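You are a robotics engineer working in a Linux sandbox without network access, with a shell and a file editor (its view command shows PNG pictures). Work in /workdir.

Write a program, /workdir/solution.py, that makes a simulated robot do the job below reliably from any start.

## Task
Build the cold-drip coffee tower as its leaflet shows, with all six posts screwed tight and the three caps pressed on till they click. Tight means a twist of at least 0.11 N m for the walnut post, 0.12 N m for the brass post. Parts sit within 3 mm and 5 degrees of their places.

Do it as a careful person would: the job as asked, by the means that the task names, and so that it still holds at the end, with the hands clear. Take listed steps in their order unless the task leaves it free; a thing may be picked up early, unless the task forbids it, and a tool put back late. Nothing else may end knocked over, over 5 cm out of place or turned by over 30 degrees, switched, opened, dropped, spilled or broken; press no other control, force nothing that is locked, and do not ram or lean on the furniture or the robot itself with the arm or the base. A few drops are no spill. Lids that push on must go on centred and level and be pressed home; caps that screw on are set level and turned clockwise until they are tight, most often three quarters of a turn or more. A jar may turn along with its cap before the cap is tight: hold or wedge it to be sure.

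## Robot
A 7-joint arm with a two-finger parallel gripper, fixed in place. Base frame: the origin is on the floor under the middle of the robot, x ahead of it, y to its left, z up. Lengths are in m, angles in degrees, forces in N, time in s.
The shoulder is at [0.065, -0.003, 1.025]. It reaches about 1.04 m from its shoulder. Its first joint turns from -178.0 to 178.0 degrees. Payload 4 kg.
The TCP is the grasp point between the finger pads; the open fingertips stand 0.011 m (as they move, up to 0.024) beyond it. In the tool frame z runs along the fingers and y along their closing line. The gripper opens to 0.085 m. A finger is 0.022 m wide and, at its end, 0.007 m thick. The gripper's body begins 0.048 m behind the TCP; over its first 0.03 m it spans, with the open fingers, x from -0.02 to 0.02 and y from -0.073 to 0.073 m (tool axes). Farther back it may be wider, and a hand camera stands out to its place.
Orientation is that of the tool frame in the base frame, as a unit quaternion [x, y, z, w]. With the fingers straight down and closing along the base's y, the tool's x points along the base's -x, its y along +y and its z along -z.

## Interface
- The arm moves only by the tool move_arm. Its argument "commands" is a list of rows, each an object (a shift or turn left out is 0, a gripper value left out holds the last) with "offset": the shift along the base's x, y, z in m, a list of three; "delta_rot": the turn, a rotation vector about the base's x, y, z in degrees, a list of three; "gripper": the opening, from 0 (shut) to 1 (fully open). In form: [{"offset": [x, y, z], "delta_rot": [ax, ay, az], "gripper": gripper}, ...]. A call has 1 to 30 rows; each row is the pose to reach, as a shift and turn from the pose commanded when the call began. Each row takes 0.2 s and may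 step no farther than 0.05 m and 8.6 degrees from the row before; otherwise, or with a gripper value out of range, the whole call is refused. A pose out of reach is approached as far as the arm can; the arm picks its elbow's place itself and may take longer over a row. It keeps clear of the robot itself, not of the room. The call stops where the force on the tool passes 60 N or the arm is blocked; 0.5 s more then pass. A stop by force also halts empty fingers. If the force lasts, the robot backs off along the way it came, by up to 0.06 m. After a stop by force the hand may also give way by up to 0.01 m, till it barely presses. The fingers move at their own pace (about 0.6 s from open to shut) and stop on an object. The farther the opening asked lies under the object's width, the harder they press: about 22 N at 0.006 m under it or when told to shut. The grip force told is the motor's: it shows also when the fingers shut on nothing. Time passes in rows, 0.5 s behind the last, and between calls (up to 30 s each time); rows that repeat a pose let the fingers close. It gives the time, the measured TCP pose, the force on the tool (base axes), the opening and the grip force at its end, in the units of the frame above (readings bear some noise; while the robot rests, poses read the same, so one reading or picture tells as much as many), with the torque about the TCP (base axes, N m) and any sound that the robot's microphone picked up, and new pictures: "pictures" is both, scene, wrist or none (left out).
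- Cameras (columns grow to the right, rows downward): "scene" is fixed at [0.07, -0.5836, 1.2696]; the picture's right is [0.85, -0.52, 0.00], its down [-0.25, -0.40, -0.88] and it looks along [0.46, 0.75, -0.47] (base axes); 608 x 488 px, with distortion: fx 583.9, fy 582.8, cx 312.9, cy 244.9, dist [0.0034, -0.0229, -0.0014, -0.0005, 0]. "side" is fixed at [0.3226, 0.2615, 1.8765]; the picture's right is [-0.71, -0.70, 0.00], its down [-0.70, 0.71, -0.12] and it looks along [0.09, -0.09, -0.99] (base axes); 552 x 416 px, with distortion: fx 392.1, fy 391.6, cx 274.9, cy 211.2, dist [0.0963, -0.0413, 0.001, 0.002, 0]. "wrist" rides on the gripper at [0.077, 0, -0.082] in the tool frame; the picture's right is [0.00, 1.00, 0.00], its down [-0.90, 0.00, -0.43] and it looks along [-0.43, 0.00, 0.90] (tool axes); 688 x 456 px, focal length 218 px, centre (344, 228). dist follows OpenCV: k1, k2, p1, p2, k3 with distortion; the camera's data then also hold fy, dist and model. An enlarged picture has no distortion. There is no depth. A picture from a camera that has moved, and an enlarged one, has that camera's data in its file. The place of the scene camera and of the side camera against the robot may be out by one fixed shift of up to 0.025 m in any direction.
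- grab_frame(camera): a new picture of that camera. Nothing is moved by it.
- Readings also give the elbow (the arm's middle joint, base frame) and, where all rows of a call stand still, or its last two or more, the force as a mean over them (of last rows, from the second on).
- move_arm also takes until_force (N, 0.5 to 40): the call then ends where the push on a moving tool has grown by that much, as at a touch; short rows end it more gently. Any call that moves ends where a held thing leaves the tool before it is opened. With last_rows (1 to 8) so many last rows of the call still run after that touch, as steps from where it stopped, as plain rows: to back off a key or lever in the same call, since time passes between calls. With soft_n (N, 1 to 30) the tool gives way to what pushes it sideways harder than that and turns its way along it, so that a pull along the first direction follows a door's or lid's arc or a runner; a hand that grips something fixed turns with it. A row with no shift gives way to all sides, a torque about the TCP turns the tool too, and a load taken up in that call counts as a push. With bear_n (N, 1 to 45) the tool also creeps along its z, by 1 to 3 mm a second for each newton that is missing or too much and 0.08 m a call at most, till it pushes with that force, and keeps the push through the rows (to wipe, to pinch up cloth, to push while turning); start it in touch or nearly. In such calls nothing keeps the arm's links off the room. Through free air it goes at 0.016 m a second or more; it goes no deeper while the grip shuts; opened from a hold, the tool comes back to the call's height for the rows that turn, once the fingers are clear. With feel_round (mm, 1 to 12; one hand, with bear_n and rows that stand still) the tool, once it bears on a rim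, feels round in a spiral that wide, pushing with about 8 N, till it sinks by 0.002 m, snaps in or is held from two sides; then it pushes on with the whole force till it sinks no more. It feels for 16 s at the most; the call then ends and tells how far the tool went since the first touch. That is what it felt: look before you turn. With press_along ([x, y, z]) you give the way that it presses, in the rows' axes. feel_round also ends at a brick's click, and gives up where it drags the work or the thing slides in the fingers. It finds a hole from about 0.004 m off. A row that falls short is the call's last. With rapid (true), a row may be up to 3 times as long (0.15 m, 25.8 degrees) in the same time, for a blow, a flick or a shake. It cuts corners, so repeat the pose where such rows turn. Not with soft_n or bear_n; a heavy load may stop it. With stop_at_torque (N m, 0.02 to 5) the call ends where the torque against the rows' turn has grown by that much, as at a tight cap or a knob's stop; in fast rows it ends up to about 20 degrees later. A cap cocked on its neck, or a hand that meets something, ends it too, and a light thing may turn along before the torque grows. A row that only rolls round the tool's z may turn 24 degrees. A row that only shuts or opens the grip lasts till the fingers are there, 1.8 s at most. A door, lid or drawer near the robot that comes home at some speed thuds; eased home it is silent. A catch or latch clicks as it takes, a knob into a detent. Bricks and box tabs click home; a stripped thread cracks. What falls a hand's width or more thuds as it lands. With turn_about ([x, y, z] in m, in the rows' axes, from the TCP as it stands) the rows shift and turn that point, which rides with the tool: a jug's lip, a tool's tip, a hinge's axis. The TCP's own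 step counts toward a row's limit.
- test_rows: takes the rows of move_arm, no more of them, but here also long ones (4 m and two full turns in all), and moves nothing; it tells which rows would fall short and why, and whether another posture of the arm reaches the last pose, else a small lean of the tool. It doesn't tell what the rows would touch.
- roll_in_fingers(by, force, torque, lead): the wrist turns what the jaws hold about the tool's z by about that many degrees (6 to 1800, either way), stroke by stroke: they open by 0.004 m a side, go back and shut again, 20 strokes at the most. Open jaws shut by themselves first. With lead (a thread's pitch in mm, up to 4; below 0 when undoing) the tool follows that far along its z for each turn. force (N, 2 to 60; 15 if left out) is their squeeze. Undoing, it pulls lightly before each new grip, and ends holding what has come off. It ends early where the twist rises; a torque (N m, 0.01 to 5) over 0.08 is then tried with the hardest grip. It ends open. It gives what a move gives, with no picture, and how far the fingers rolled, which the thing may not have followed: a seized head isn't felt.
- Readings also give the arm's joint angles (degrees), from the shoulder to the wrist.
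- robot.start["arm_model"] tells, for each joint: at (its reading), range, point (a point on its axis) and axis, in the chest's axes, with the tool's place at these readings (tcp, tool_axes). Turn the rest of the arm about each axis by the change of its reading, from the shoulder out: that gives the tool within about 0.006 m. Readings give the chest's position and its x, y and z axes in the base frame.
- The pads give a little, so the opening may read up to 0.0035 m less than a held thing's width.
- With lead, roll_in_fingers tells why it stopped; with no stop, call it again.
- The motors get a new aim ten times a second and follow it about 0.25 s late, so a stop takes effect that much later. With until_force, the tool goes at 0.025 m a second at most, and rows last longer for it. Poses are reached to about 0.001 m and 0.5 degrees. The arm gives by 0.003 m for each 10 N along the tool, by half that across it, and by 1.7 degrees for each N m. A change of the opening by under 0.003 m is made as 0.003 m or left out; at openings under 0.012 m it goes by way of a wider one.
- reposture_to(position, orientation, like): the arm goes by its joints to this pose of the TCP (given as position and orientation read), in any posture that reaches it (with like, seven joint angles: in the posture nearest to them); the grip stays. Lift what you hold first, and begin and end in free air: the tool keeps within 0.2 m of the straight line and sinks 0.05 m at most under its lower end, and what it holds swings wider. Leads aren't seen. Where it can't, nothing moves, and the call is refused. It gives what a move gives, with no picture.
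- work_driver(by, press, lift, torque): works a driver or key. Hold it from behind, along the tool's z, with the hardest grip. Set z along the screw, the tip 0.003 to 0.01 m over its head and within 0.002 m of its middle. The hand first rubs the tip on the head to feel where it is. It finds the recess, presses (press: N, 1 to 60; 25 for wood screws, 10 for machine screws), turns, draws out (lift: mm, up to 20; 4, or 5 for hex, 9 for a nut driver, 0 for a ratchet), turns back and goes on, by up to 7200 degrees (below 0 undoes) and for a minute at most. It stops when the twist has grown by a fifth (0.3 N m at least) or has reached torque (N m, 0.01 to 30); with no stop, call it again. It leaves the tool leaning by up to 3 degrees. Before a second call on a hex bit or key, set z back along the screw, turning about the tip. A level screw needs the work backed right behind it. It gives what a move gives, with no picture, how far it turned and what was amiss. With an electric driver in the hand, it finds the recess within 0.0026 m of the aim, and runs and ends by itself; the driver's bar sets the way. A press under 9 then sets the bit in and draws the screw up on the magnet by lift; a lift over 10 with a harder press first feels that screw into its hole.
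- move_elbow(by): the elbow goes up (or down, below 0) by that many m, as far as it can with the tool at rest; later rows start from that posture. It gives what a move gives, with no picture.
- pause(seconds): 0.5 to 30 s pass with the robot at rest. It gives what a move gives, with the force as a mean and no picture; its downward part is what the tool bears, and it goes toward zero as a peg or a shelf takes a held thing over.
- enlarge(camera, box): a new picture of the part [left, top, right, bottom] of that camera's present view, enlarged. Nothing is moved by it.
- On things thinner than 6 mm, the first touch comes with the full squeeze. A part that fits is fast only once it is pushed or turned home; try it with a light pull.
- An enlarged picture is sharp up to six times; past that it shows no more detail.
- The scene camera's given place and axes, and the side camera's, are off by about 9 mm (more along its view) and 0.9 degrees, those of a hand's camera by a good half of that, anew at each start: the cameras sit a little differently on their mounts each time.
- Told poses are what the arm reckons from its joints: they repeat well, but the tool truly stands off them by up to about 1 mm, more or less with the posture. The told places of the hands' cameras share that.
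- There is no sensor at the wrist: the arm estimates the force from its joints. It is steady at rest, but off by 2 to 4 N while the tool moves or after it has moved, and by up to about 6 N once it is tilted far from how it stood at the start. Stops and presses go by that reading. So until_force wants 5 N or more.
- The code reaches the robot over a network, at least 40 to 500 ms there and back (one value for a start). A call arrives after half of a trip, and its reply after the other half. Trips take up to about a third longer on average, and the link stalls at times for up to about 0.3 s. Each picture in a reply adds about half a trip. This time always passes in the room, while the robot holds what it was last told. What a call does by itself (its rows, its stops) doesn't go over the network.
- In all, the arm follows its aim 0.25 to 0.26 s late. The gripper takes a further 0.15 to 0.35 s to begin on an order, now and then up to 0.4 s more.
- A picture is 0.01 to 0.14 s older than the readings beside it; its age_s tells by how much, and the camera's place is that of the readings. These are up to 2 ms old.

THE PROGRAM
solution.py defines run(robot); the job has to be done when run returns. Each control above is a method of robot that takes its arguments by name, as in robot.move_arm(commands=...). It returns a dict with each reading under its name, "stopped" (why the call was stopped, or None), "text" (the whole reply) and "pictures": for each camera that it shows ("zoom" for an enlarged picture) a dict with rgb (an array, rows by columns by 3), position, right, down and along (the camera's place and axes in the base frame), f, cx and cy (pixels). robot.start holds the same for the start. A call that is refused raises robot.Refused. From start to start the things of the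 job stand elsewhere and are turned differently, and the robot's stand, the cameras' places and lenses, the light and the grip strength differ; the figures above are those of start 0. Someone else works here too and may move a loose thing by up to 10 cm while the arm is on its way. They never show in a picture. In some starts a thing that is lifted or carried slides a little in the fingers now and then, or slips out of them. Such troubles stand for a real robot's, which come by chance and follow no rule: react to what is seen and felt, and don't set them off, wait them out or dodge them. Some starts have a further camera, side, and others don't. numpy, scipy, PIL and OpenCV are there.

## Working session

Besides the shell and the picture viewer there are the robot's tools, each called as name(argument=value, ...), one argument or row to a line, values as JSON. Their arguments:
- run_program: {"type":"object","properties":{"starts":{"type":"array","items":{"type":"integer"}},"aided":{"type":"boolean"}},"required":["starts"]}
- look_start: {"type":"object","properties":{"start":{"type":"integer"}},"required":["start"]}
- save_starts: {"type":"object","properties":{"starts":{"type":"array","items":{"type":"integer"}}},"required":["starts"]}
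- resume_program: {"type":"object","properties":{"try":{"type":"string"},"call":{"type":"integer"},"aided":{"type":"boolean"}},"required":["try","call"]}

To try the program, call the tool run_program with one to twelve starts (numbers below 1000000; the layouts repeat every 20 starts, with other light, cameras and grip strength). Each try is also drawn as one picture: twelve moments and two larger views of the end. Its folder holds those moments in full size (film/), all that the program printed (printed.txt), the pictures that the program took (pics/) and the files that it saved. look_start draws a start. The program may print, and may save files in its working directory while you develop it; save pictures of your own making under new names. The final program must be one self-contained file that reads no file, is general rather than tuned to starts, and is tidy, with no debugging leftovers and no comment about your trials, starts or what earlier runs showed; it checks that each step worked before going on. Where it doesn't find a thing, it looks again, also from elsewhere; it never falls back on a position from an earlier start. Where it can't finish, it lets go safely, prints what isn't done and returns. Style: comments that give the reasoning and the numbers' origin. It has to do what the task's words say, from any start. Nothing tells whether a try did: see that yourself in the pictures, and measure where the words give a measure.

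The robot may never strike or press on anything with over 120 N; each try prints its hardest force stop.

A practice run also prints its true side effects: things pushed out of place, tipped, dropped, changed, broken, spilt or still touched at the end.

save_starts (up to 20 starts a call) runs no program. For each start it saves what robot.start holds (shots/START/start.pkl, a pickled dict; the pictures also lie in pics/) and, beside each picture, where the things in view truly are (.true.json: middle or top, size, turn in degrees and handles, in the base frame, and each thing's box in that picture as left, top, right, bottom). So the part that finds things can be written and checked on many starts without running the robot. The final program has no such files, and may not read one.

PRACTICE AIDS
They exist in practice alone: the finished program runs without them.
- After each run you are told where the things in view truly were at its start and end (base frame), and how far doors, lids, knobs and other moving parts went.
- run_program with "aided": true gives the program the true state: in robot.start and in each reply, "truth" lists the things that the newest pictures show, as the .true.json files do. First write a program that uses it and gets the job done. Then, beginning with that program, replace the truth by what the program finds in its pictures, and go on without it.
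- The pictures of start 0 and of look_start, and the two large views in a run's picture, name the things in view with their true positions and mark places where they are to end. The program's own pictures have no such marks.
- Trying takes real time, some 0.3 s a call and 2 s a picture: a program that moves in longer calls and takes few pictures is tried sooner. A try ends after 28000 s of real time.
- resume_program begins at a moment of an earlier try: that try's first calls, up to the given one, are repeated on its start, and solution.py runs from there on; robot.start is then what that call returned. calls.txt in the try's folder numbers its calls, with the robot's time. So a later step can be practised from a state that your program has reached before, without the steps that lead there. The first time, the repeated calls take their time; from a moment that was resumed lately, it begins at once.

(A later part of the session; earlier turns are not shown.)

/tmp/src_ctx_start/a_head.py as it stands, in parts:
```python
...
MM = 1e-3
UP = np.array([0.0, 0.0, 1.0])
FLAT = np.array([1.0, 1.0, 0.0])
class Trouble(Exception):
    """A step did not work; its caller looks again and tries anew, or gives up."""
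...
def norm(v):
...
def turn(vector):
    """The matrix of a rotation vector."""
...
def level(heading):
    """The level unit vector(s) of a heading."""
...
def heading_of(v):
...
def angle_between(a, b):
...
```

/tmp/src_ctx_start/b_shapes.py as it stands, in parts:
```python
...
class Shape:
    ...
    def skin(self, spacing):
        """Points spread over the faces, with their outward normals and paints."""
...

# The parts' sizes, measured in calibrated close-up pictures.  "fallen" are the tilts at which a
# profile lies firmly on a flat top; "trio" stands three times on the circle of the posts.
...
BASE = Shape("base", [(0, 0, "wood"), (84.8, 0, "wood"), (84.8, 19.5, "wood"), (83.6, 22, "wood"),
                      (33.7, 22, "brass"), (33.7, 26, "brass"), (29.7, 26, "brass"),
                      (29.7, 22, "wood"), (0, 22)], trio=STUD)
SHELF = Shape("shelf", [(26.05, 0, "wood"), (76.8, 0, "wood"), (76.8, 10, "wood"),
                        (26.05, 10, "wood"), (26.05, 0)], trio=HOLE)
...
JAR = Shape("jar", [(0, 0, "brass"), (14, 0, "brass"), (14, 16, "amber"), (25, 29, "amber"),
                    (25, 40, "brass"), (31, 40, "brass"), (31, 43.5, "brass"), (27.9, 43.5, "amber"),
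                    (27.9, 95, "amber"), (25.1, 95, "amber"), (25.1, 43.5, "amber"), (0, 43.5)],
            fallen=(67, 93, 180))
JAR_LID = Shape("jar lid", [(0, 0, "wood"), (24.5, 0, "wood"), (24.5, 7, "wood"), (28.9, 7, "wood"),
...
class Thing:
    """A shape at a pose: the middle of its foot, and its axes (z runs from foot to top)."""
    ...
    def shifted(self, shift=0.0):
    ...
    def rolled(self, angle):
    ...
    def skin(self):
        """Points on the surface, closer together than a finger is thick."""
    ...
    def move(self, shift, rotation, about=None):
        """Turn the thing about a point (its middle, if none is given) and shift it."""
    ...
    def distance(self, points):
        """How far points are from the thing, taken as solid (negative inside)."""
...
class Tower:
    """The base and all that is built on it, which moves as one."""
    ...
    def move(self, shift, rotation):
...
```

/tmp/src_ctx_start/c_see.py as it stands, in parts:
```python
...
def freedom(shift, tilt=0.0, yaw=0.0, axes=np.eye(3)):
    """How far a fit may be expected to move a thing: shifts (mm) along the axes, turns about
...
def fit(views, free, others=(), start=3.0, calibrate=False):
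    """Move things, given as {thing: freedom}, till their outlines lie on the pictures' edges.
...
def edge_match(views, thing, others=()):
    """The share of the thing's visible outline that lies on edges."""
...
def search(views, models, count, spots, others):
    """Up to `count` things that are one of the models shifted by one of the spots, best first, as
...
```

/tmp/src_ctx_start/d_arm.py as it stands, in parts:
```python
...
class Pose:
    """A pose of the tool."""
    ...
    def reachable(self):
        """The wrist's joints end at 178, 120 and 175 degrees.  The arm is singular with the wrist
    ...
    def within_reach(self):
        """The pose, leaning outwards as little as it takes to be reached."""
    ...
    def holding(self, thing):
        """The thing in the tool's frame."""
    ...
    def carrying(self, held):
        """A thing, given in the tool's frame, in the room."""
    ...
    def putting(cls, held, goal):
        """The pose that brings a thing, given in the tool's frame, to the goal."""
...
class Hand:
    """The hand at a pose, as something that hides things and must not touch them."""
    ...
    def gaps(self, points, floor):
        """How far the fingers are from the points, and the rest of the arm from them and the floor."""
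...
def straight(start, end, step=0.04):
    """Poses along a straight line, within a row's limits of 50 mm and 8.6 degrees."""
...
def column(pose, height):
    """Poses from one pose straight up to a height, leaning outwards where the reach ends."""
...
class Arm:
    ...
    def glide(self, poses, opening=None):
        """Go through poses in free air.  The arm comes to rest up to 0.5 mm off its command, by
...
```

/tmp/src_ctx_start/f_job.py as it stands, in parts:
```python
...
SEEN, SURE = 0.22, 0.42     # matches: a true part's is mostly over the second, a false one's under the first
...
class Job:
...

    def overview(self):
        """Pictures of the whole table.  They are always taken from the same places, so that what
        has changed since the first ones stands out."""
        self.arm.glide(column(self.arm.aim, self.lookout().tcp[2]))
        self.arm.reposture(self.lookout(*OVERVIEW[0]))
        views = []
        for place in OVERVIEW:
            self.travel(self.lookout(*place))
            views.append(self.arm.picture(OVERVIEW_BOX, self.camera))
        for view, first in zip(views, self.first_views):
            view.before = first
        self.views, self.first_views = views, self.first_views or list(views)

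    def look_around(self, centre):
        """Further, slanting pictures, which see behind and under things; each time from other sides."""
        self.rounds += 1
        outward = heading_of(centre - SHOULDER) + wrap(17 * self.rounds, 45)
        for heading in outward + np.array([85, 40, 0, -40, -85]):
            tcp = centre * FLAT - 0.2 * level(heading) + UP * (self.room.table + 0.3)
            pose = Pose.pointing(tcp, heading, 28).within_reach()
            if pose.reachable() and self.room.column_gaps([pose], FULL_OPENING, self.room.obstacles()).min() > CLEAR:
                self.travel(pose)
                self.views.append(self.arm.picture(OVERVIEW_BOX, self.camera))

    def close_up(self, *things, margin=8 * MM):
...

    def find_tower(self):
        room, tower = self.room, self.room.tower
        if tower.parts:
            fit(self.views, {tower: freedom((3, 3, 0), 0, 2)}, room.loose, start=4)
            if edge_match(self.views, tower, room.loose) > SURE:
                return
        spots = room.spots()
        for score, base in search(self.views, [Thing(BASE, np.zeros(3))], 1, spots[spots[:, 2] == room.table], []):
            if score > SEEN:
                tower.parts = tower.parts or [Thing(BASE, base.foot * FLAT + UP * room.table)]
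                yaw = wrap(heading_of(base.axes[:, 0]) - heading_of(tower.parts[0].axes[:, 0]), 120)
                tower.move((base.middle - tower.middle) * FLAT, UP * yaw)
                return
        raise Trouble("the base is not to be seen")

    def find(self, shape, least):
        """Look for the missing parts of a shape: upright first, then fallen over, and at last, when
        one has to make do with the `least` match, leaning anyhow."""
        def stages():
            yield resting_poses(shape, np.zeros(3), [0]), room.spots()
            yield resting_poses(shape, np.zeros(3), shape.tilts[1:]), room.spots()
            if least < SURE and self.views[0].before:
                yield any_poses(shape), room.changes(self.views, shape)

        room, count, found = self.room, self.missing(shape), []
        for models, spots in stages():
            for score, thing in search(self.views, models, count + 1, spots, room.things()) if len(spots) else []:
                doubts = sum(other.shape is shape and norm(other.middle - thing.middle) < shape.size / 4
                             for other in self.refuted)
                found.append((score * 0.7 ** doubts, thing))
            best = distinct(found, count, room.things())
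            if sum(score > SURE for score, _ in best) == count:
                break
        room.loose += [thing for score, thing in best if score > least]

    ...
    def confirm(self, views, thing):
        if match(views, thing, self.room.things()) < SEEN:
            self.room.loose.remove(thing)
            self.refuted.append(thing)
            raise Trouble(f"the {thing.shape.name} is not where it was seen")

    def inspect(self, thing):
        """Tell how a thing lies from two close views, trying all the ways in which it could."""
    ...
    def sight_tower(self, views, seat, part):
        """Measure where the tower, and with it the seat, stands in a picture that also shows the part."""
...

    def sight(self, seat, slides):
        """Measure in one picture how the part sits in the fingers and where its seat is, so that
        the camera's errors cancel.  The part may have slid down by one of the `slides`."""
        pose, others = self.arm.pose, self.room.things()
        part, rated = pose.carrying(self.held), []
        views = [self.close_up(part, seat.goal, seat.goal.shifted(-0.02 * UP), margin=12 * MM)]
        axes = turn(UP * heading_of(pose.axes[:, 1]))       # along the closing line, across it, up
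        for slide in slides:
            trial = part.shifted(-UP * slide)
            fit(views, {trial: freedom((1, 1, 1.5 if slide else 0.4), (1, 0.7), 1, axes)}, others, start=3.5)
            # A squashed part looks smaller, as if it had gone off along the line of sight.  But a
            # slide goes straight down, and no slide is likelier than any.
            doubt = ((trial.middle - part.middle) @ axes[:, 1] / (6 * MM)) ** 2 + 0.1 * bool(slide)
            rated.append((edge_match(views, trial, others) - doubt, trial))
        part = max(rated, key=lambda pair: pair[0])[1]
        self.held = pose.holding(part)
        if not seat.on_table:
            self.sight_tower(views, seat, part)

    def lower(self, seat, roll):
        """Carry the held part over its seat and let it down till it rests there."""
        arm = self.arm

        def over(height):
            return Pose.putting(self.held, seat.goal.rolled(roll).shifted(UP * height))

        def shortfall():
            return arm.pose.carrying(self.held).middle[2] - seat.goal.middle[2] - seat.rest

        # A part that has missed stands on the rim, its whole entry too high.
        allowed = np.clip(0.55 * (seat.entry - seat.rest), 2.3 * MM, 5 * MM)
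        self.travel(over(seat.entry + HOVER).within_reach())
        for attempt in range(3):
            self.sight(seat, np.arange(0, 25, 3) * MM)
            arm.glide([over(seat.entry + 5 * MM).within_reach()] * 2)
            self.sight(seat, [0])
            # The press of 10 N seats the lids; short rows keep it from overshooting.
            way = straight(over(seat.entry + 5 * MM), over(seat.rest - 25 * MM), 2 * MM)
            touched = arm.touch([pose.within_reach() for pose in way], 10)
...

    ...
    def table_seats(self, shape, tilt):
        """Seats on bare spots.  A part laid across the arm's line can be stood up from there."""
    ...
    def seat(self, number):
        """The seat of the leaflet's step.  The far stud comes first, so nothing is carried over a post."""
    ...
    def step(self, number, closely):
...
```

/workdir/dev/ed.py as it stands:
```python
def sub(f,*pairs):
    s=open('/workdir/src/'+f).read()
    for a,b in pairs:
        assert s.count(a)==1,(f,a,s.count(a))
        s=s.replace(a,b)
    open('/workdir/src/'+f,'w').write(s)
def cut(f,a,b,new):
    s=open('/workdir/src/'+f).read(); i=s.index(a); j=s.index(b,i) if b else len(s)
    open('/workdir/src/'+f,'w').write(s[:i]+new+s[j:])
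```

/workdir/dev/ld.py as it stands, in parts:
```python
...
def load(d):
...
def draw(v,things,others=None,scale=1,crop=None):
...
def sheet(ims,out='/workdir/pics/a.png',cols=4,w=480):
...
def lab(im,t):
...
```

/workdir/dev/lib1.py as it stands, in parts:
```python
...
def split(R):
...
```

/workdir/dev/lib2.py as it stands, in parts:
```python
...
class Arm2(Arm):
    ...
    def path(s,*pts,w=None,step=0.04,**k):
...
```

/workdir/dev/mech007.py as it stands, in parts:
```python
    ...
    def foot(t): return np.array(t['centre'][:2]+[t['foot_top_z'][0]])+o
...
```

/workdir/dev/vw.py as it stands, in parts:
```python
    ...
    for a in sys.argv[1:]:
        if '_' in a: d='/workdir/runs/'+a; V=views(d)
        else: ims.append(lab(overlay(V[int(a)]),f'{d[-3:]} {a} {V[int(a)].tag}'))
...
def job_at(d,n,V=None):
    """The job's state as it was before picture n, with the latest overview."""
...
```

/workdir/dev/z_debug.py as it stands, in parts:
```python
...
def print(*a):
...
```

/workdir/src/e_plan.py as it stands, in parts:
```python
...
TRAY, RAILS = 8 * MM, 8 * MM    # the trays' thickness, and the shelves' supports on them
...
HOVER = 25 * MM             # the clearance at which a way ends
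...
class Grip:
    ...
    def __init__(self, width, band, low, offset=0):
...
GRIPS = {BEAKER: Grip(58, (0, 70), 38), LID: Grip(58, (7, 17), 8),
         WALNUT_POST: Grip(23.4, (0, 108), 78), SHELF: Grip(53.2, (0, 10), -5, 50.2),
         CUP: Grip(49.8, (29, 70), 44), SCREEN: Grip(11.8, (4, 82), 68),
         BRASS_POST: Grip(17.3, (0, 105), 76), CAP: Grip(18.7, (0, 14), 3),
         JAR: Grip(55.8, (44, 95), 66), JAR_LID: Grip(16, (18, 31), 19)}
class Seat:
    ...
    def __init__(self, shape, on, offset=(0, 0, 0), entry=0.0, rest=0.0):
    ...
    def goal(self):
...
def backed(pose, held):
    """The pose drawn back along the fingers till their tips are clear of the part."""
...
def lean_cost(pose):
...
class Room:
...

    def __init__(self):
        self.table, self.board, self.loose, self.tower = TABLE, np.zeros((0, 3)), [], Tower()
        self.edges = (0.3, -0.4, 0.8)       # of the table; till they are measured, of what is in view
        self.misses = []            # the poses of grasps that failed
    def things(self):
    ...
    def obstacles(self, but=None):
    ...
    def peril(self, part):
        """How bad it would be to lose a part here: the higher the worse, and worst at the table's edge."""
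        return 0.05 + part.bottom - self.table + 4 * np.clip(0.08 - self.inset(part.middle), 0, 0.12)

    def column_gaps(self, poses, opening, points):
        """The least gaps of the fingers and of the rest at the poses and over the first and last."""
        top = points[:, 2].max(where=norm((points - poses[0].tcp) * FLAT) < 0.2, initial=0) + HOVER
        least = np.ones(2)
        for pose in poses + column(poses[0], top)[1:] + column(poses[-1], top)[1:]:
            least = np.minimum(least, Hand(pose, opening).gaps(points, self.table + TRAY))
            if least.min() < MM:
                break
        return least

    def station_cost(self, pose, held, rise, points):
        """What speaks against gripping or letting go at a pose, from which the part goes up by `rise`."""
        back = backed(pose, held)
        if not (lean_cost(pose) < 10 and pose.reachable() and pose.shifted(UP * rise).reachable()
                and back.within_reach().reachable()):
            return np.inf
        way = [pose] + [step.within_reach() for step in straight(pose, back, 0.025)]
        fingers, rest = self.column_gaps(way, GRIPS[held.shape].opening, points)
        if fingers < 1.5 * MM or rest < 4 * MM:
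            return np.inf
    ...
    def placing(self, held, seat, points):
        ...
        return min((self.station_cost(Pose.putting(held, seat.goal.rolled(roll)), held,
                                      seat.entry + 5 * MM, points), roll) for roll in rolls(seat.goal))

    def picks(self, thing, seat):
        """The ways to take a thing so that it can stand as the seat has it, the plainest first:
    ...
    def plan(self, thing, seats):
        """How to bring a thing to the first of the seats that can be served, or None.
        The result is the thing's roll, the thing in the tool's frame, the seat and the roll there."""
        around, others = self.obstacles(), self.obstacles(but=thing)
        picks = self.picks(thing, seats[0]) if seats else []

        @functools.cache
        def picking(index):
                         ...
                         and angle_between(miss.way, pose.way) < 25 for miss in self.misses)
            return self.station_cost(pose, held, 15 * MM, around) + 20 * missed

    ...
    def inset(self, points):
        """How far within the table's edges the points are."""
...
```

```bash
cd /workdir; python - <<'E'
import sys; sys.path.insert(0,'dev')
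from ed import *
# --- sight
cut('f_job.py','    def sight(self, seat, slides):','    def lower(self','''    def sight(self, seat, slides=()):
        """Measure in one picture how the part sits in the fingers and where its seat is, so that
        the camera's errors cancel.  The part may have slid down by one of the `slides`."""
        pose, others = self.arm.pose, self.room.things()
        part, rated = pose.carrying(self.held), []
        views = [self.close_up(part, seat.goal, seat.goal.shifted(-0.02 * UP), margin=12 * MM)]
        axes = turn(UP * heading_of(pose.axes[:, 1]))       # along the closing line, across it, up
        for slide, window in [(0, 1.2)] + [(slide, 3.5) for slide in slides]:
            trial = part.shifted(-UP * slide)
            give = freedom((1, window / 3.5, 1.5 if slide else 0.4), (1, 0.7), 1, axes)
            fit(views, {trial: give}, others, start=window)
            # A squashed part looks smaller, as if it had gone off along the line of sight.  But a
            # slide goes straight down, and no slide is likelier than any.
            doubt = ((trial.middle - part.middle) @ axes[:, 1] / (6 * MM)) ** 2 + 0.1 * bool(slide)
            rated.append((edge_match(views, trial, others) - doubt, trial))
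        part = max(rated, key=lambda pair: pair[0])[1]
        self.held = pose.holding(part)
        if not seat.on_table:
            self.sight_tower(views, seat, part)

''')
sub('f_job.py',("self.sight(seat, [0])","self.sight(seat)"))
# --- way out
sub('e_plan.py',('''    def station_cost(self, pose, held, rise, points):
        """What speaks against gripping or letting go at a pose, from which the part goes up by `rise`."""
        back = backed(pose, held)
        if not (lean_cost(pose) < 10 and pose.reachable() and pose.shifted(UP * rise).reachable()
                and back.within_reach().reachable()):
            return np.inf
        way = [pose] + [step.within_reach() for step in straight(pose, back, 0.025)]
''','''    def way_out(self, thing):
        """The shifts that bring a loose thing to where it can go straight up.  One that has fallen
        against the tower must first come out from under its shelves."""
        away = (thing.middle - self.tower.middle) * FLAT
        ways, points = [[15 * MM * UP]], self.obstacles(but=thing)
        if norm(away) > SHELF.radius + thing.shape.size / 2:
            return ways[0]
        for rise, side, length in itertools.product((6, 30), (0, 25, -25, 50, -50), range(20, 141, 20)):
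            out = level(heading_of(away) + side)
            ways.append([(rise * UP + step * out) * MM for step in range(0, length + 1, 10)])
        points = points[norm((points - thing.middle) * FLAT) < 0.14 + thing.shape.size / 2]
        tree, usual = KDTree(points), min(thing.distance(points).min(), 4 * MM)

        @functools.cache
        def squeeze(*shift):
            near = points[tree.query_ball_point(thing.middle + shift, thing.shape.size / 2 + 4 * MM)]
            return usual - thing.shifted(shift).distance(near).min(initial=usual)

        def cost(way):          # a millimetre too near to something weighs as much as 5 cm of detour
            shifts = way + [way[-1] + UP * up for up in np.arange(0, 0.3, 0.012)]
            return max(squeeze(*shift) for shift in shifts) / MM + norm(way[-1]) / 0.05

        return min(ways, key=cost)

    def station_cost(self, pose, held, shifts, points):
        """What speaks against gripping or letting go at a pose, which the part leaves or comes to
        by the shifts."""
        back, way = backed(pose, held), [pose.shifted(shift) for shift in shifts[::-1]] + [pose]
        if not (lean_cost(pose) < 10 and pose.reachable() and way[0].reachable()
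                and back.within_reach().reachable()):
            return np.inf
        way += [step.within_reach() for step in straight(pose, back, 0.025)]
'''),
("""                                      seat.entry + 5 * MM, points), roll)""","""                                      [UP * (seat.entry + 5 * MM)], points), roll)"""),
("""        picks = self.picks(thing, seats[0]) if seats else []
""","""        picks, way_out = self.picks(thing, seats[0]) if seats else [], self.way_out(thing)
"""),
("self.station_cost(pose, held, 15 * MM, around)","self.station_cost(pose, held, way_out, others if len(way_out) > 1 else around)"),
("4 * np.clip(0.08 - self.inset(part.middle), 0, 0.12)","3 * np.clip(0.15 - self.inset(part.middle), 0, 0.2)"),
)
E
grep -n "way_out, others" src/e_plan.py
```

```text
303:            return self.station_cost(pose, held, way_out, others if len(way_out) > 1 else around) + 20 * missed
```

```bash
cd /workdir; python - <<'E'
import sys; sys.path.insert(0,'dev')
from ed import *
cut('e_plan.py','    def column_gaps(self','    def way_out(self','''    def column_gaps(self, poses, opening, points):
        """The least gaps of the fingers and of the rest at the poses, and on upwards from the last."""
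        top = points[:, 2].max(where=norm((points - poses[-1].tcp) * FLAT) < 0.2, initial=0) + HOVER
        least = np.ones(2)
        for pose in poses + column(poses[-1], top)[1:]:
            least = np.minimum(least, Hand(pose, opening).gaps(points, self.table + TRAY))
            if least.min() < MM:
                break
        return least

''')
cut('e_plan.py','    def station_cost(self','        if fingers < 1.5 * MM or rest < 4','''    def station_cost(self, pose, held, shifts, points):
        """What speaks against gripping or letting go at a pose.  The empty hand comes and goes
        along its fingers, the part by the shifts."""
        back, full = backed(pose, held), [pose.shifted(shift) for shift in shifts]
        if not (lean_cost(pose) < 10 and pose.reachable() and full[-1].reachable()
                and back.within_reach().reachable()):
            return np.inf
        empty = [pose] + [step.within_reach() for step in straight(pose, back, 0.025)]
        opening = GRIPS[held.shape].opening
        fingers, rest = self.column_gaps(empty, opening, np.r_[points, pose.carrying(held).skin()])
        if min(fingers, rest) > MM:
            fingers, rest = np.minimum((fingers, rest), self.column_gaps(full, opening, points))
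''')
sub('e_plan.py',("self.station_cost(pose, held, way_out, others if len(way_out) > 1 else around)","self.station_cost(pose, held, way_out, others)"),
("        around, others = self.obstacles(), self.obstacles(but=thing)\n","        others = self.obstacles(but=thing)\n"))
sub('f_job.py',("""        room.loose.remove(thing)
        self.held, self.origin = arm.pose.holding(thing), thing
        self.held.foot[1] = held.foot[1]            # the closing fingers centre it
        arm.glide(straight(arm.aim, pose.shifted(15 * MM * UP), 5 * MM))
""","""        way = [arm.aim] + [pose.shifted(shift) for shift in room.way_out(thing)]
        room.loose.remove(thing)
        self.held, self.origin = arm.pose.holding(thing), thing
        self.held.foot[1] = held.foot[1]            # the closing fingers centre it
        arm.glide([step for start, end in zip(way, way[1:]) for step in straight(start, end, 5 * MM)])
"""))
cut('f_job.py','    def find_tower(self):','    def find(self','''    def find_tower(self):
        """Find the base at first, and later the tower, if it has been moved, by its topmost board."""
        def placed(shift, yaw):
            trial = Tower([part.shifted() for part in parts])
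            trial.move(shift, UP * yaw)
            fit(self.views, {trial: freedom((3, 3, 0), 0, 2)}, room.loose, start=4)
            return edge_match(self.views, trial, room.loose), trial

        room = self.room
        parts = room.tower.parts or [Thing(BASE, UP * room.table)]
        score, tower = placed(0, 0) if room.tower.parts else (0, None)
        if score < SURE:
            top, spots = [part for part in parts if part.shape.trio][-1], room.spots()
            spots = spots[spots[:, 2] == room.table] * FLAT
            for _, board in search(self.views, [top.shifted(-top.foot * FLAT)], 1, spots, []):
                shift = (board.middle - top.middle) * FLAT
                score, tower = max((placed(shift, yaw) for yaw in range(-60, 60, 5)), key=lambda pair: pair[0])
        if score < SEEN:
            raise Trouble("the base is not to be seen")
        room.tower = tower

''')
sub('b_shapes.py',("""    def __init__(self):
        self.parts = []
""","""    def __init__(self, parts=()):
        self.parts = list(parts)
"""))
E
cd dev; export OMP_NUM_THREADS=1 OPENBLAS_NUM_THREADS=1; cat > t24.py <<'E'
from vw import *
for d in sys.argv[1:]:
    d,n=d.split(':'); d='/workdir/runs/'+d; V=views(d); ks=[k for k in V if V[k].tag=='overview']
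    if n=='0':
        n=min(k for k in V if V[k].tag not in('overview','calibrate','look_around')); j=job_at(d,n,V); old=j.room.tower.parts[0]; j.room.tower=Tower(); j.room.loose=[]
    else: j=job_at(d,int(n),V); old=j.room.tower.parts[0].shifted()
    t=time.time()
    try: j.find_tower()
    except Trouble as e: print(e); continue
    b=j.room.tower.parts[0]; print(d[-11:],n,(b.foot-old.foot)*1e3,round(heading_of(b.axes[:,0]),1),round(heading_of(old.axes[:,0]),1),round(edge_match(j.views,j.room.tower,j.room.loose),2),round(time.time()-t),flush=True)
E
(python t24.py 014_start95:512 014_start95:0 014_start88:0 014_start92:0 014_start99:0 013_start70:0 > /tmp/a.txt 2>&1 &) ; python t24.py 013_start73:0 012_start64:0 012_start67:0 012_start69:0 012_start71:0 011_start60:0 011_start63:0 011_start66:0; sleep 5; cat /tmp/a.txt
```

```text
013_start73 33 [ 0.03 -0.16  0.  ] -0.1 -0.0 0.6 33
012_start64 34 [ 0.06 -0.04  0.  ] 0.1 0.2 0.6 35
012_start67 35 [-0.02 -0.16  0.  ] -0.3 0.1 0.6 39
012_start69 32 [ 0.05 -0.04  0.  ] 0.2 0.1 0.63 40
012_start71 33 [-0.01 -0.01  0.  ] 0.3 -0.0 0.6 30
011_start60 32 [ 0.01 -0.14  0.  ] -0.3 0.0 0.6 26
011_start63 32 [-0.02 -0.27  0.  ] 0.9 0.0 0.61 31
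011_start66 31 [ 0.06 -0.    0.  ] -0.4 -0.1 0.63 26
014_start95 512 [ 11.82 -22.67   0.  ] 6.2 -2.5 0.33 172
014_start95 35 [ 0.04 -0.15  0.  ] -0.1 -0.1 0.66 32
014_start88 35 [-0.06 -0.04  0.  ] -0.3 -0.1 0.68 31
014_start92 34 [ 0.02 -0.34  0.  ] 0.5 0.4 0.62 27
```

```bash
cd /workdir; python - <<'E'
import sys; sys.path.insert(0,'dev')
from ed import *
sub('f_job.py',("""        score, tower = placed(0, 0) if room.tower.parts else (0, None)
        if score < SURE:
""","""        rated = [placed(0, 0) if room.tower.parts else (0, None)]
        if rated[0][0] < SURE:
"""),("""                shift = (board.middle - top.middle) * FLAT
                score, tower = max((placed(shift, yaw) for yaw in range(-60, 60, 5)), key=lambda pair: pair[0])
""","""                rated += [placed((board.middle - top.middle) * FLAT, yaw) for yaw in range(-60, 60, 6)]
        score, tower = max(rated, key=lambda pair: pair[0])
"""))
E
cd dev; export OMP_NUM_THREADS=1 OPENBLAS_NUM_THREADS=1; cat > t25.py <<'E'
from vw import *
d='/workdir/runs/014_start95'; V=views(d); T=pickle.load(open(d+'/truths.pkl','rb'))
for n,t in T[-4:]: print(n,[(x['name'],np.round(np.array(x['centre'])*1e3),x['tilt'],x.get('turn')) for x in t if x['name'] in('tower base','amber water jar','ring shelf')])
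print([(k,V[k].tag) for k in V if k>420])
j=job_at(d,512,V); print(j.room.tower.parts[0].foot)
sheet([lab(draw(v,j.room.tower.parts),'') for v in j.views[:9]],cols=3,w=600)
E
python t25.py
```

```text
306 [('tower base', array([620., 150., 767.]), 0, None), ('ring shelf', array([620., 150., 885.]), 0, None), ('ring shelf', array([ 620.,  150., 1000.]), 0, None), ('amber water jar', array([685., 370., 805.]), 0, None)]
385 [('tower base', array([620., 150., 767.]), 0, None), ('ring shelf', array([620., 151., 885.]), 0, None), ('ring shelf', array([ 620.,  150., 1000.]), 0, None), ('amber water jar', array([ 534., -272.,  797.]), 0, None)]
441 [('tower base', array([620., 150., 767.]), 0, None), ('ring shelf', array([620., 151., 885.]), 0, None), ('ring shelf', array([ 620.,  150., 1000.]), 0, None), ('amber water jar', array([632.,  66., 802.]), 39, None)]
468 [('tower base', array([620., 150., 767.]), 0, None), ('ring shelf', array([620., 151., 885.]), 0, None), ('ring shelf', array([ 620.,  150., 1000.]), 0, None), ('amber water jar', array([632.,  66., 802.]), 39, None)]
[(424, 'overview'), (426, 'overview'), (428, 'overview'), (430, 'overview'), (432, 'overview'), (434, 'overview'), (436, 'overview'), (438, 'overview'), (440, 'overview'), (443, 'inspect'), (445, 'inspect'), (447, 'pick'), (451, 'overview'), (453, 'overview'), (455, 'overview'), (457, 'overview'), (459, 'overview'), (461, 'overview'), (463, 'overview'), (465, 'overview'), (467, 'overview'), (470, 'inspect'), (472, 'inspect'), (474, 'pick'), (480, 'sight'), (482, 'sight'), (488, 'inspect'), (490, 'inspect'), (494, 'overview'), (496, 'overview'), (498, 'overview'), (500, 'overview'), (502, 'overview'), (504, 'overview'), (506, 'overview'), (508, 'overview'), (510, 'overview'), (514, 'overview'), (516, 'overview'),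 (518, 'overview'), (520, 'overview'), (522, 'overview'), (524, 'overview'), (526, 'overview'), (528, 'overview'), (530, 'overview'), (534, 'overview'), (536, 'overview'), (538, 'overview'), (540, 'overview'), (542, 'overview'), (544, 'overview'), (546, 'overview'), (548, 'overview'), (550, 'overview')]
[0.62 0.15 0.75]
```

View /workdir/pics/a.png

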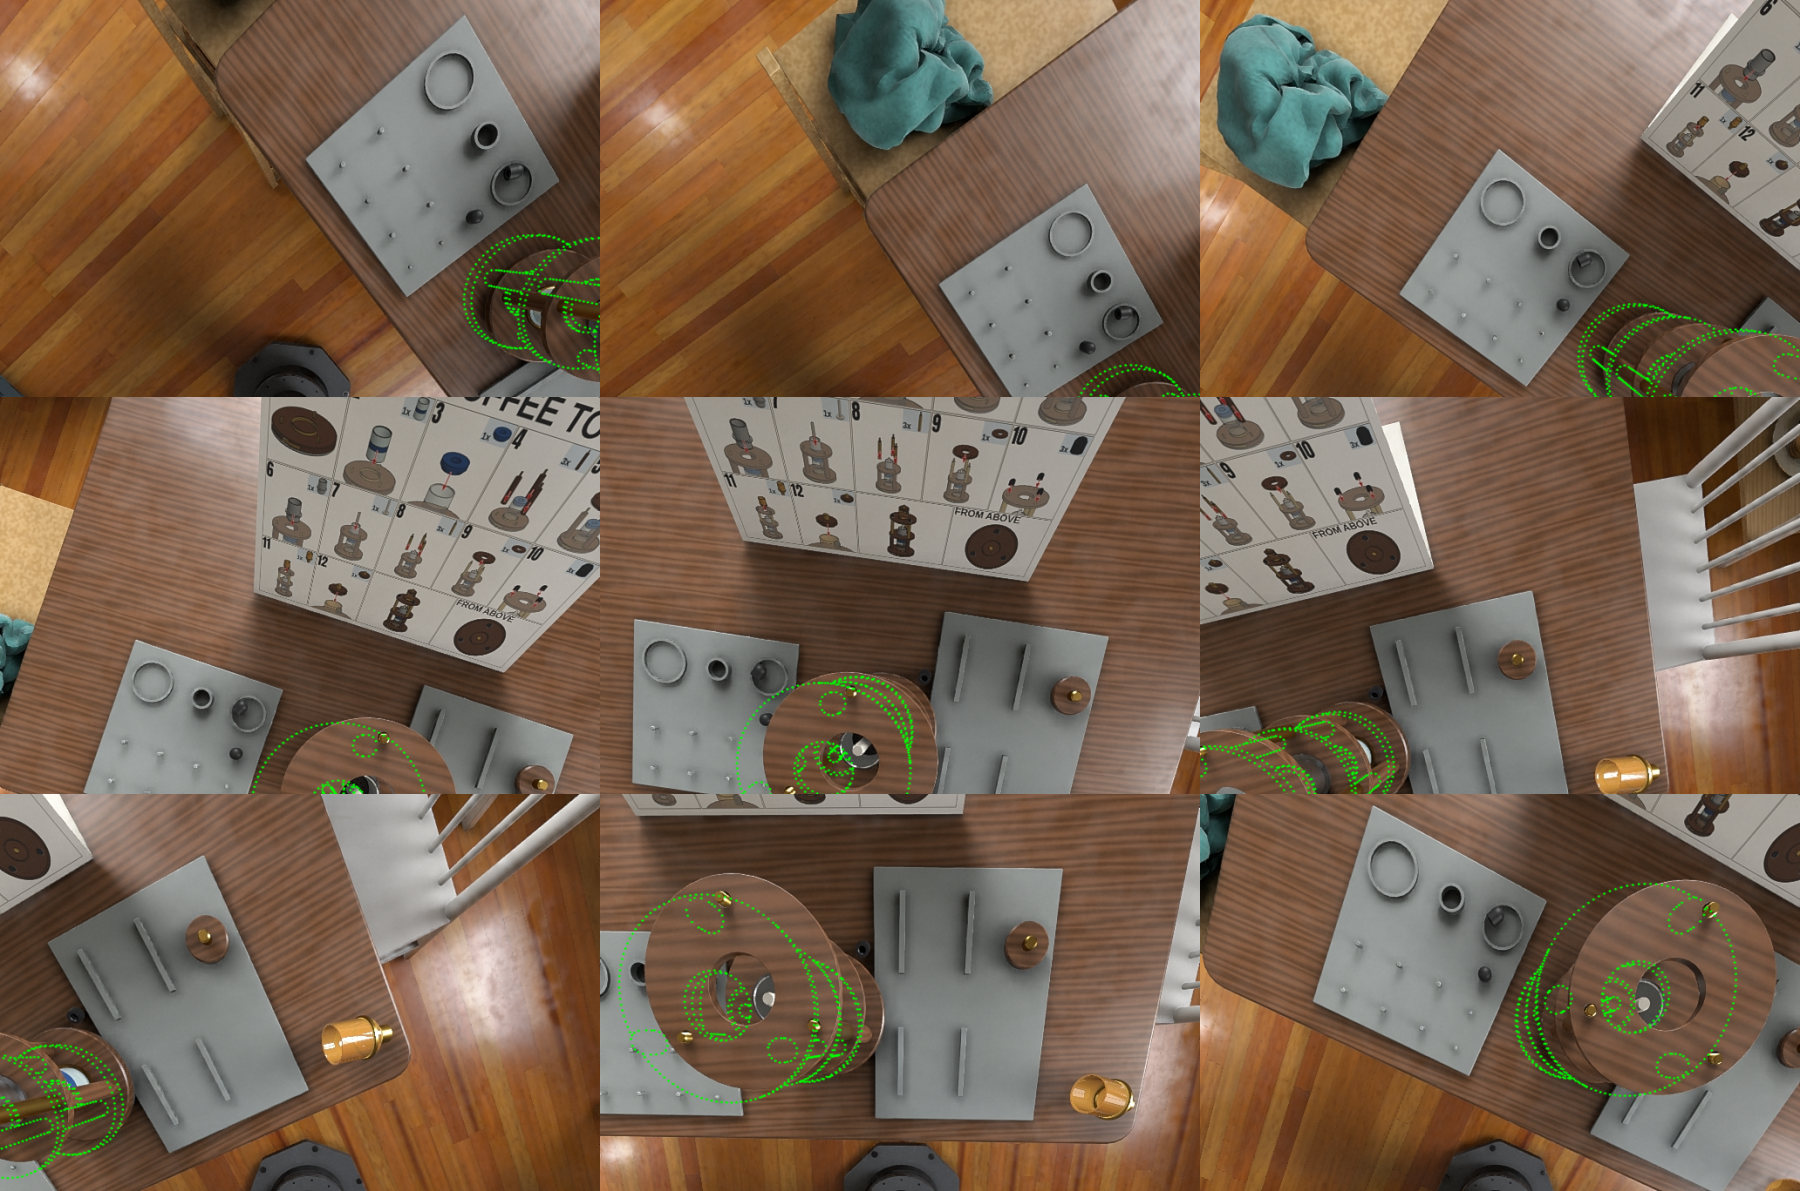

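```bash
cd /workdir/dev; export OMP_NUM_THREADS=1 OPENBLAS_NUM_THREADS=1; sed -n '/^confirm 445/,/^## .490/p' ../runs/014_start95/dbg.txt | grep -v move_a | cut -c1-200; cat > t26.py <<'E'
from vw import *
d='/workdir/runs/014_start95'; V=views(d); j=job_at(d,474,V); r=j.room
jar=[t for t in r.loose if t.shape is JAR][0]; print(jar.middle*1e3,jar.tilt,heading_of(jar.axis))
t=time.time(); w=r.way_out(jar); print(np.array(w)*1e3,time.time()-t)
for tilt in (0,93):
    t=time.time(); p=r.plan(jar,j.table_seats(JAR,tilt)); print(tilt,time.time()-t)
    if p:
        roll,held,seat,fr=p; a=Pose.putting(held,jar.rolled(roll)); b=Pose.putting(held,seat.goal.rolled(fr)); print(a.tcp*1e3,a.way,angle_between(a.way,-UP),seat.goal.middle*1e3,angle_between(b.way,-UP))
E
python t26.py; python vw.py 014_start95 443 445 447 470 472 474 480 482 488
```

```text
confirm 445 jar@[629.   69.7 762.1] tilt 7.4 h-28 m=0.27 e=0.33
TRANSFER jar@[629.   69.7 762.1] tilt 7.4 h-28 -> jar@[621.1 150.3 962.9] tilt 0.0 h0 lean 29/24 [24.9 83.9 62.9] [23.4 95.3 77.3]
confirm 447 jar@[629.   64.6 762.1] tilt 7.7 h-25 m=0.18 e=0.24
## [447 t=1742 rt=2521]   the jar is not where it was seen
  449 repost 0  t=1750 p=[ 361.9  360.4 1198.4] e=[0. 0. 0.] F=[-1.7 -1.3 -2.9] w=70.5 j=[48 16 -2 61  0 94  0] el=9  
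survey board 2142 tower ('base@[621.  150.4 747.9] tilt 0.0 h0', np.float64(0.5), np.float64(0.62)) 
     jar lid@[ 726.  -162.1  756.3] tilt 0.2 h-173 0.58 
     jar@[629.8  38.3 764.1] tilt 38.2 h83 0.52
confirm 472 jar@[630.1  38.4 763.9] tilt 38.1 h84 m=0.53 e=0.64
TRANSFER jar@[630.1  38.4 763.9] tilt 38.1 h84 -> jar@[ 514.6 -330.5  781.1] tilt 93.0 h79 lean 55/3 [43.2 97.4 63.2] [-3.9 46.7 75.6]
confirm 474 jar@[630.4  35.2 763.8] tilt 38.5 h84 m=0.34 e=0.45
sight 480 held moved [-2.4 -1.6 -3.4] [ 0.1  3.7 -1.7] goal [ 514.6 -330.5  781.1] moved [0. 0. 0.] yaw 0.5 e=0.41 p=0.56 tower=0.00
sight 482 held moved [ 0.3 -0.2 -0.9] [0.  1.2 0.4] goal [ 514.6 -330.5  781.1] moved [0. 0. 0.] yaw 0.5 e=0.37 p=0.47 tower=0.00
LOWERED jar foot off [ 0.4 -0.5  4.6] tilt 92.9
  486 move_e 0 {'by': 0.2} t=1879 p=[ 525.3 -277.1  856. ] e=[0. 0. 0.] F=[-0.5  0.4 -1.8] w=70.5 j=[-24  42  14  81 -13  59 -61] el=-34  
confirm 490 jar@[ 518.6 -338.7  798.5] tilt 100.5 h83 m=0.14 e=0.19
## [490 t=1889 rt=2987]   the jar is not where it was seen
[633.39  67.54 801.25] 38.13254140745568 83.53197862943006
[[  0.     0.     6.  ]
 [  5.52  -8.34   6.  ]
 [ 11.03 -16.68   6.  ]
 [ 16.55 -25.02   6.  ]
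 [ 22.07 -33.36   6.  ]] 0.20226049423217773
0 31.079863786697388
[637.59  69.8  822.12] [-0.26  0.36 -0.9 ] 26.388855518630713 [ 536.   -272.    795.39] 59.999999999999986
93 17.573270082473755
[637.7   67.39 820.79] [-0.27  0.55 -0.79] 37.35298403579964 [ 524.   -284.    778.64] 20.999999999999996
```

View /workdir/pics/a.png

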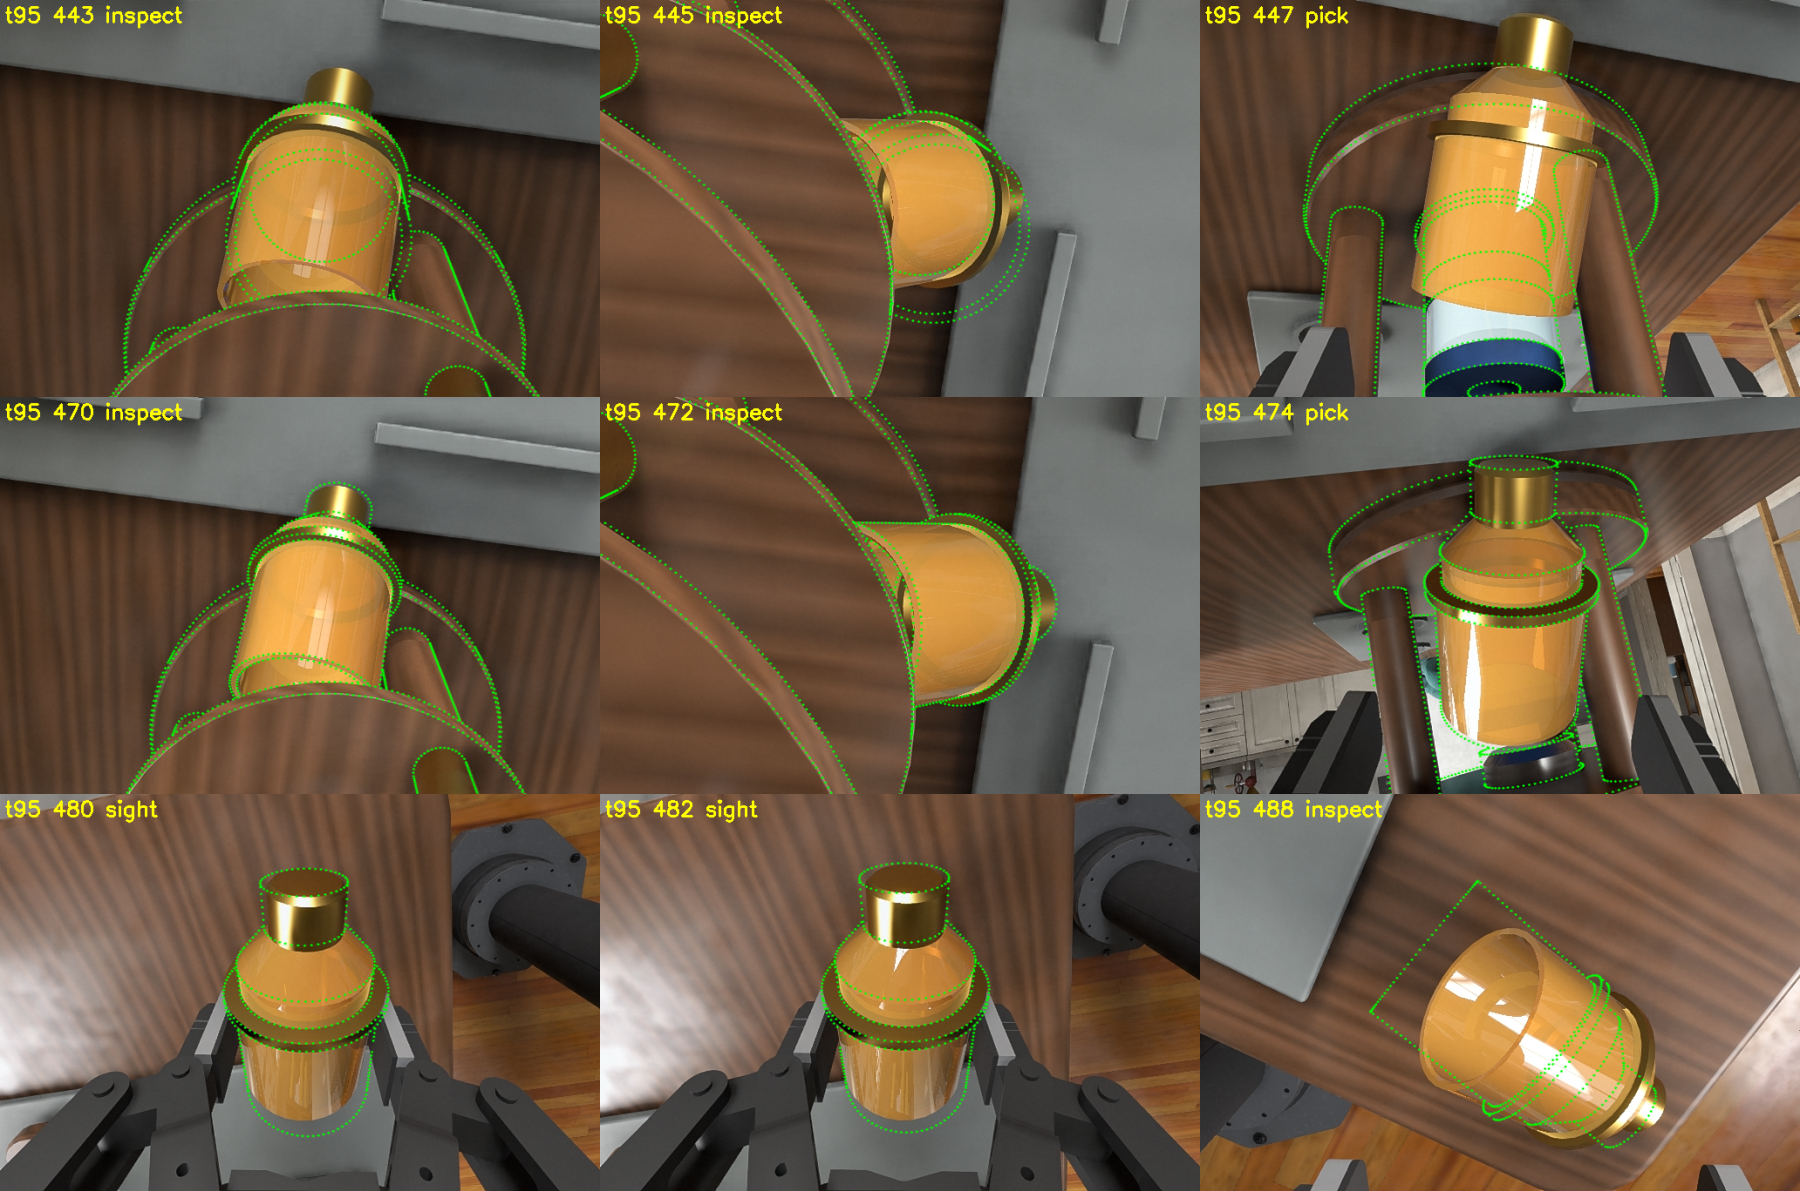

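```bash
cd /workdir; python - <<'E'
import sys; sys.path.insert(0,'dev')
from ed import *
sub('b_shapes.py',("fallen=(67, 93, 180)","fallen=(67, 180)"))
E
cd dev; cat mock.py | cut -c1-220; cat t10.py | cut -c1-220
```

```text
from ld import *
import json, builtins
class Ref(Exception): pass
class Robot:
    Refused=Ref
    def __init__(s):
        s.start=pickle.load(open('/workdir/shots/0/start.pkl','rb')); s.start['elbow']=SHOULDER+UP*.4; s.trace=[]; s.p=np.array(s.start['position']); s.R=Rotation.from_quat(s.start['orientation']).as_matrix(); s.w=0.085;
    def reply(s,stop=None,**k):
        po=Pose(s.p,s.R).posture(); s.calls+=1
        return dict(position=s.p.tolist(),orientation=Rotation.from_matrix(s.R).as_quat().tolist(),width=s.w,stopped=stop,elbow=SHOULDER+UP*.4,**{'joint angles':[0,0,0,0,-po[3],po[4],-po[5]]},**k)
    def move_arm(s,commands,until_force=None,**k):
        assert 1<=len(commands)<=30
        p0,R0=s.p,s.R; s.t+=.7
        for r in commands:
            p=p0+r['offset']; R=turn(r['delta_rot'])@R0
            assert norm(p-s.p)<=.05 and norm(turn_of(R@s.R.T))<=8.6,(norm(p-s.p),norm(turn_of(R@s.R.T)))
            s.p,s.R=p,R; s.trace.append((p,s.job.held and Pose(p,R).carrying(s.job.held).bottom,s.job.done)); s.t+=.2; s.rows+=1
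            P=Pose(p,R); po=P.posture()
            if norm(P.wrist-SHOULDER)>REACH+.004 or not 10<po[4]<119 or abs(po[5])>170: print('   out of range',po,norm(P.wrist-SHOULDER))
            if 'gripper' in r:
                w=r['gripper']*.085
                s.w=w+.008 if len(commands)==1 and w<s.w-.015 else w
            if until_force==10:
                if P.carrying(s.job.held).middle[2]<s.seat.goal.middle[2]+s.seat.rest+.001: return s.reply('touch')
        return s.reply(heard='snap') if until_force==24 else s.reply()
    def reposture_to(s,position,orientation,like): s.p=np.array(position); s.R=Rotation.from_quat(orientation).as_matrix(); return s.reply()
    def roll_in_fingers(s,**k): return s.reply('rose to the torque asked for')
def layout(n):
    d=[d for d in glob.glob('/workdir/runs/008_*') if int(d.split('start')[-1])%20==n]
    T=truth_things(json.load(open(f"/workdir/shots/{n}/pics/000_scene.true.json"))['things'])
    VS=[]
    for t in T:
        if t.shape is BASE: t.foot[2]=.75
    B=[t for t in T if t.shape is BASE][0]
    for y in (195,255,315):
        q=B.foot+[-.04,y/1e3,.008]
        if all(norm(t.foot-q)>.01 for t in T): T.append(Thing(BRASS_POST,q))
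    if d:
        L,_,cam,VS=setup(d[0])
        T+=[Thing(CAP,np.r_[t.foot[:2],.758 if t.foot[2]>.753 else .75]) for t in found(d[0]) if t.shape is CAP and all(norm(u.middle-t.middle)>.015 for u in T)]
    while sum(t.shape is CAP for t in T)<3:
        T.append(next(Thing(CAP,q) for q in (B.foot+[x,.125,.008] for x in (-.105,-.055,-.005)) if all(norm(t.foot-q)>.025 for t in T)))
    for t in T:
        tt=getattr(t,'ttilt',0)
        if tt>3:
            u=Thing.resting(t.shape,t.centre*FLAT+UP*.75,tt,20 if t.shape is CAP else 90); t.foot,t.axes=u.foot,u.axes
    return B,[t for t in T if t is not B],VS
def dry(n,edit=None,verbose=True):
    B,T,VS=layout(n)
    if edit: edit(B,T)
    g=vars(ld); g.update(fit=lambda *a,**k:None,match=lambda *a:.7,edge_match=lambda *a:.7,settle=lambda *a:.7,edge_hits=lambda *a:np.ones(3))
    r=Robot(); job=Job(r); r.job=job; room=job.room
    def pic(*a): r.pics+=1
    job.arm.picture=pic; job.views=VS
    def cal():
        job.arm.reposture(job.lookout()); room.loose=T; room.tower.parts=[B]
        room.board=np.array([[B.foot[0]+.22+z*.57,B.foot[1]+y,.75+z] for y in np.arange(-.26,.26,.008) for z in np.arange(0,.27,.008)])
    room.edges=(B.foot[0]-.175,B.foot[1]-.52,B.foot[1]+.52); job.calibrate=cal; job.survey=lambda:None; job.overview=lambda:None
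    low=job.lower
    def lower(seat,roll): r.seat=seat; return low(seat,roll)
    job.lower=lower; out=[]; tr=job.transfer
    def transfer(thing,plan):
        roll,held,seat,fr=plan; a=Pose.putting(held,thing.rolled(roll)); b=Pose.putting(held,seat.goal.rolled(fr))
        out.append(f"{thing.shape.name[:3]}{'*' if seat.on_table else ''} {angle_between(a.way,-UP):.0f}/{angle_between(b.way,-UP):.0f} r{a.posture()[5]:.0f}/{b.posture()[5]:.0f}")
        return tr(thing,plan)
    job.transfer=transfer; t0=time.time()
    g['print']=lambda *a:None if str(a[0]).startswith('Step') else builtins.print(*a); g['ATTEMPTS']=1
    try: job.build()
    except Trouble as e: print('FAILED',job.done)
    job.finish()
    print(n,f't={r.t:.0f} calls={r.calls} pics={r.pics} cpu={time.time()-t0:.0f}',' | '.join(out) if verbose else ' | '.join(o for o in out if '*' in o or ' 0/0' not in o))
    sys.stdout.flush(); return r,job
import ld
for k,v in list(vars(ld).items()): pass
if __name__=='__main__':
    for n in map(int,sys.argv[1:]): dry(n,verbose=len(sys.argv)<3)
from mock import *
r,job=dry(int(sys.argv[1]))
im=np.full((700,1300,3),255,'u1')
f=lambda p:(int(650-(p[1]-.2)*1300),int(700-(p[0]-.35)*1300))
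for t in job.room.things()+job.room.tower.parts:
    cv2.circle(im,f(t.foot),int(t.shape.radius*1300),(0,0,0),1)
for (a,h,_),(b,h2,_) in zip(r.trace,r.trace[1:]):
    if h and h2: cv2.line(im,f(a),f(b),tuple(int(c) for c in cv2.applyColorMap(np.uint8([[min(255,(h2-.75)*800)]]),cv2.COLORMAP_JET)[0,0]),2)
cv2.imwrite('/workdir/pics/a.png',im[200:])
```

```bash
cd /workdir/dev; export OMP_NUM_THREADS=1 OPENBLAS_NUM_THREADS=1; (python mock.py 12 6 1 10 15 > /tmp/m1.txt 2>&1 &); python mock.py 0 8 13 2 > /tmp/m2.txt 2>&1; cat /tmp/m1.txt /tmp/m2.txt
```

```text
Still running in the background as job /tmp/bash_jobs.1000/9fe231730299 (pid 5696).
```

```bash
cd /workdir; cat src/[a-y]_*.py | awk 'length>110' | wc -l; cat src/[a-y]_*.py | awk 'length>118 {print length": "$0}'; python -c "import pyflakes" 2>&1; python -c "import pycodestyle" 2>&1
```

```text
24
123:                     way += stair if len(stair) < 3 and 0 < i < len(track) - 1 else stair[:1] * bool(i) + stair + stair[-1:]
120:         places = list(itertools.product(heights, (12 * MM, 7 * MM, 3 * MM))) if seat.on_table else [(grip.low, 12 * MM)]
Traceback (most recent call last):
  File "<string>", line 1, in <module>
    import pyflakes
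ModuleNotFoundError: No module named 'pyflakes'
Traceback (most recent call last):
  File "<string>", line 1, in <module>
    import pycodestyle
ModuleNotFoundError: No module named 'pycodestyle'
```

```bash
sleep 100; cat /tmp/m1.txt /tmp/m2.txt
```

```text
12 t=595 calls=239 pics=92 cpu=191 bea 6/6 r-4/-3 | cap* 20/0 r-14/-110 | cap* 36/54 r-51/-130 | cap 6/6 r-38/-10 | cap 6/6 r-55/-8
6 t=601 calls=240 pics=92 cpu=216 bea 12/12 r6/9 | wal 6/6 r4/-3 | cap* 42/48 r-18/-139 | cap* 36/54 r-50/-125 | cap 6/6 r8/2 | jar 6/6 r7/7
1 t=539 calls=217 pics=82 cpu=201 bea 36/36 r12/-122 | wal 6/6 r7/3 | bra 6/6 r6/8 | cap 6/6 r-48/2 | jar 6/6 r-6/-4
0 t=528 calls=218 pics=82 cpu=169 bea 18/18 r-8/-46 | wal 6/6 r8/1
8 t=535 calls=218 pics=82 cpu=200 bea 3/12 r-33/-6 | cap 6/6 r-42/-5 | cap 6/6 r-58/-11 | jar 6/6 r-41/-4
13 t=541 calls=218 pics=82 cpu=230 bea 30/30 r8/-115 | cap 6/6 r-45/5
```

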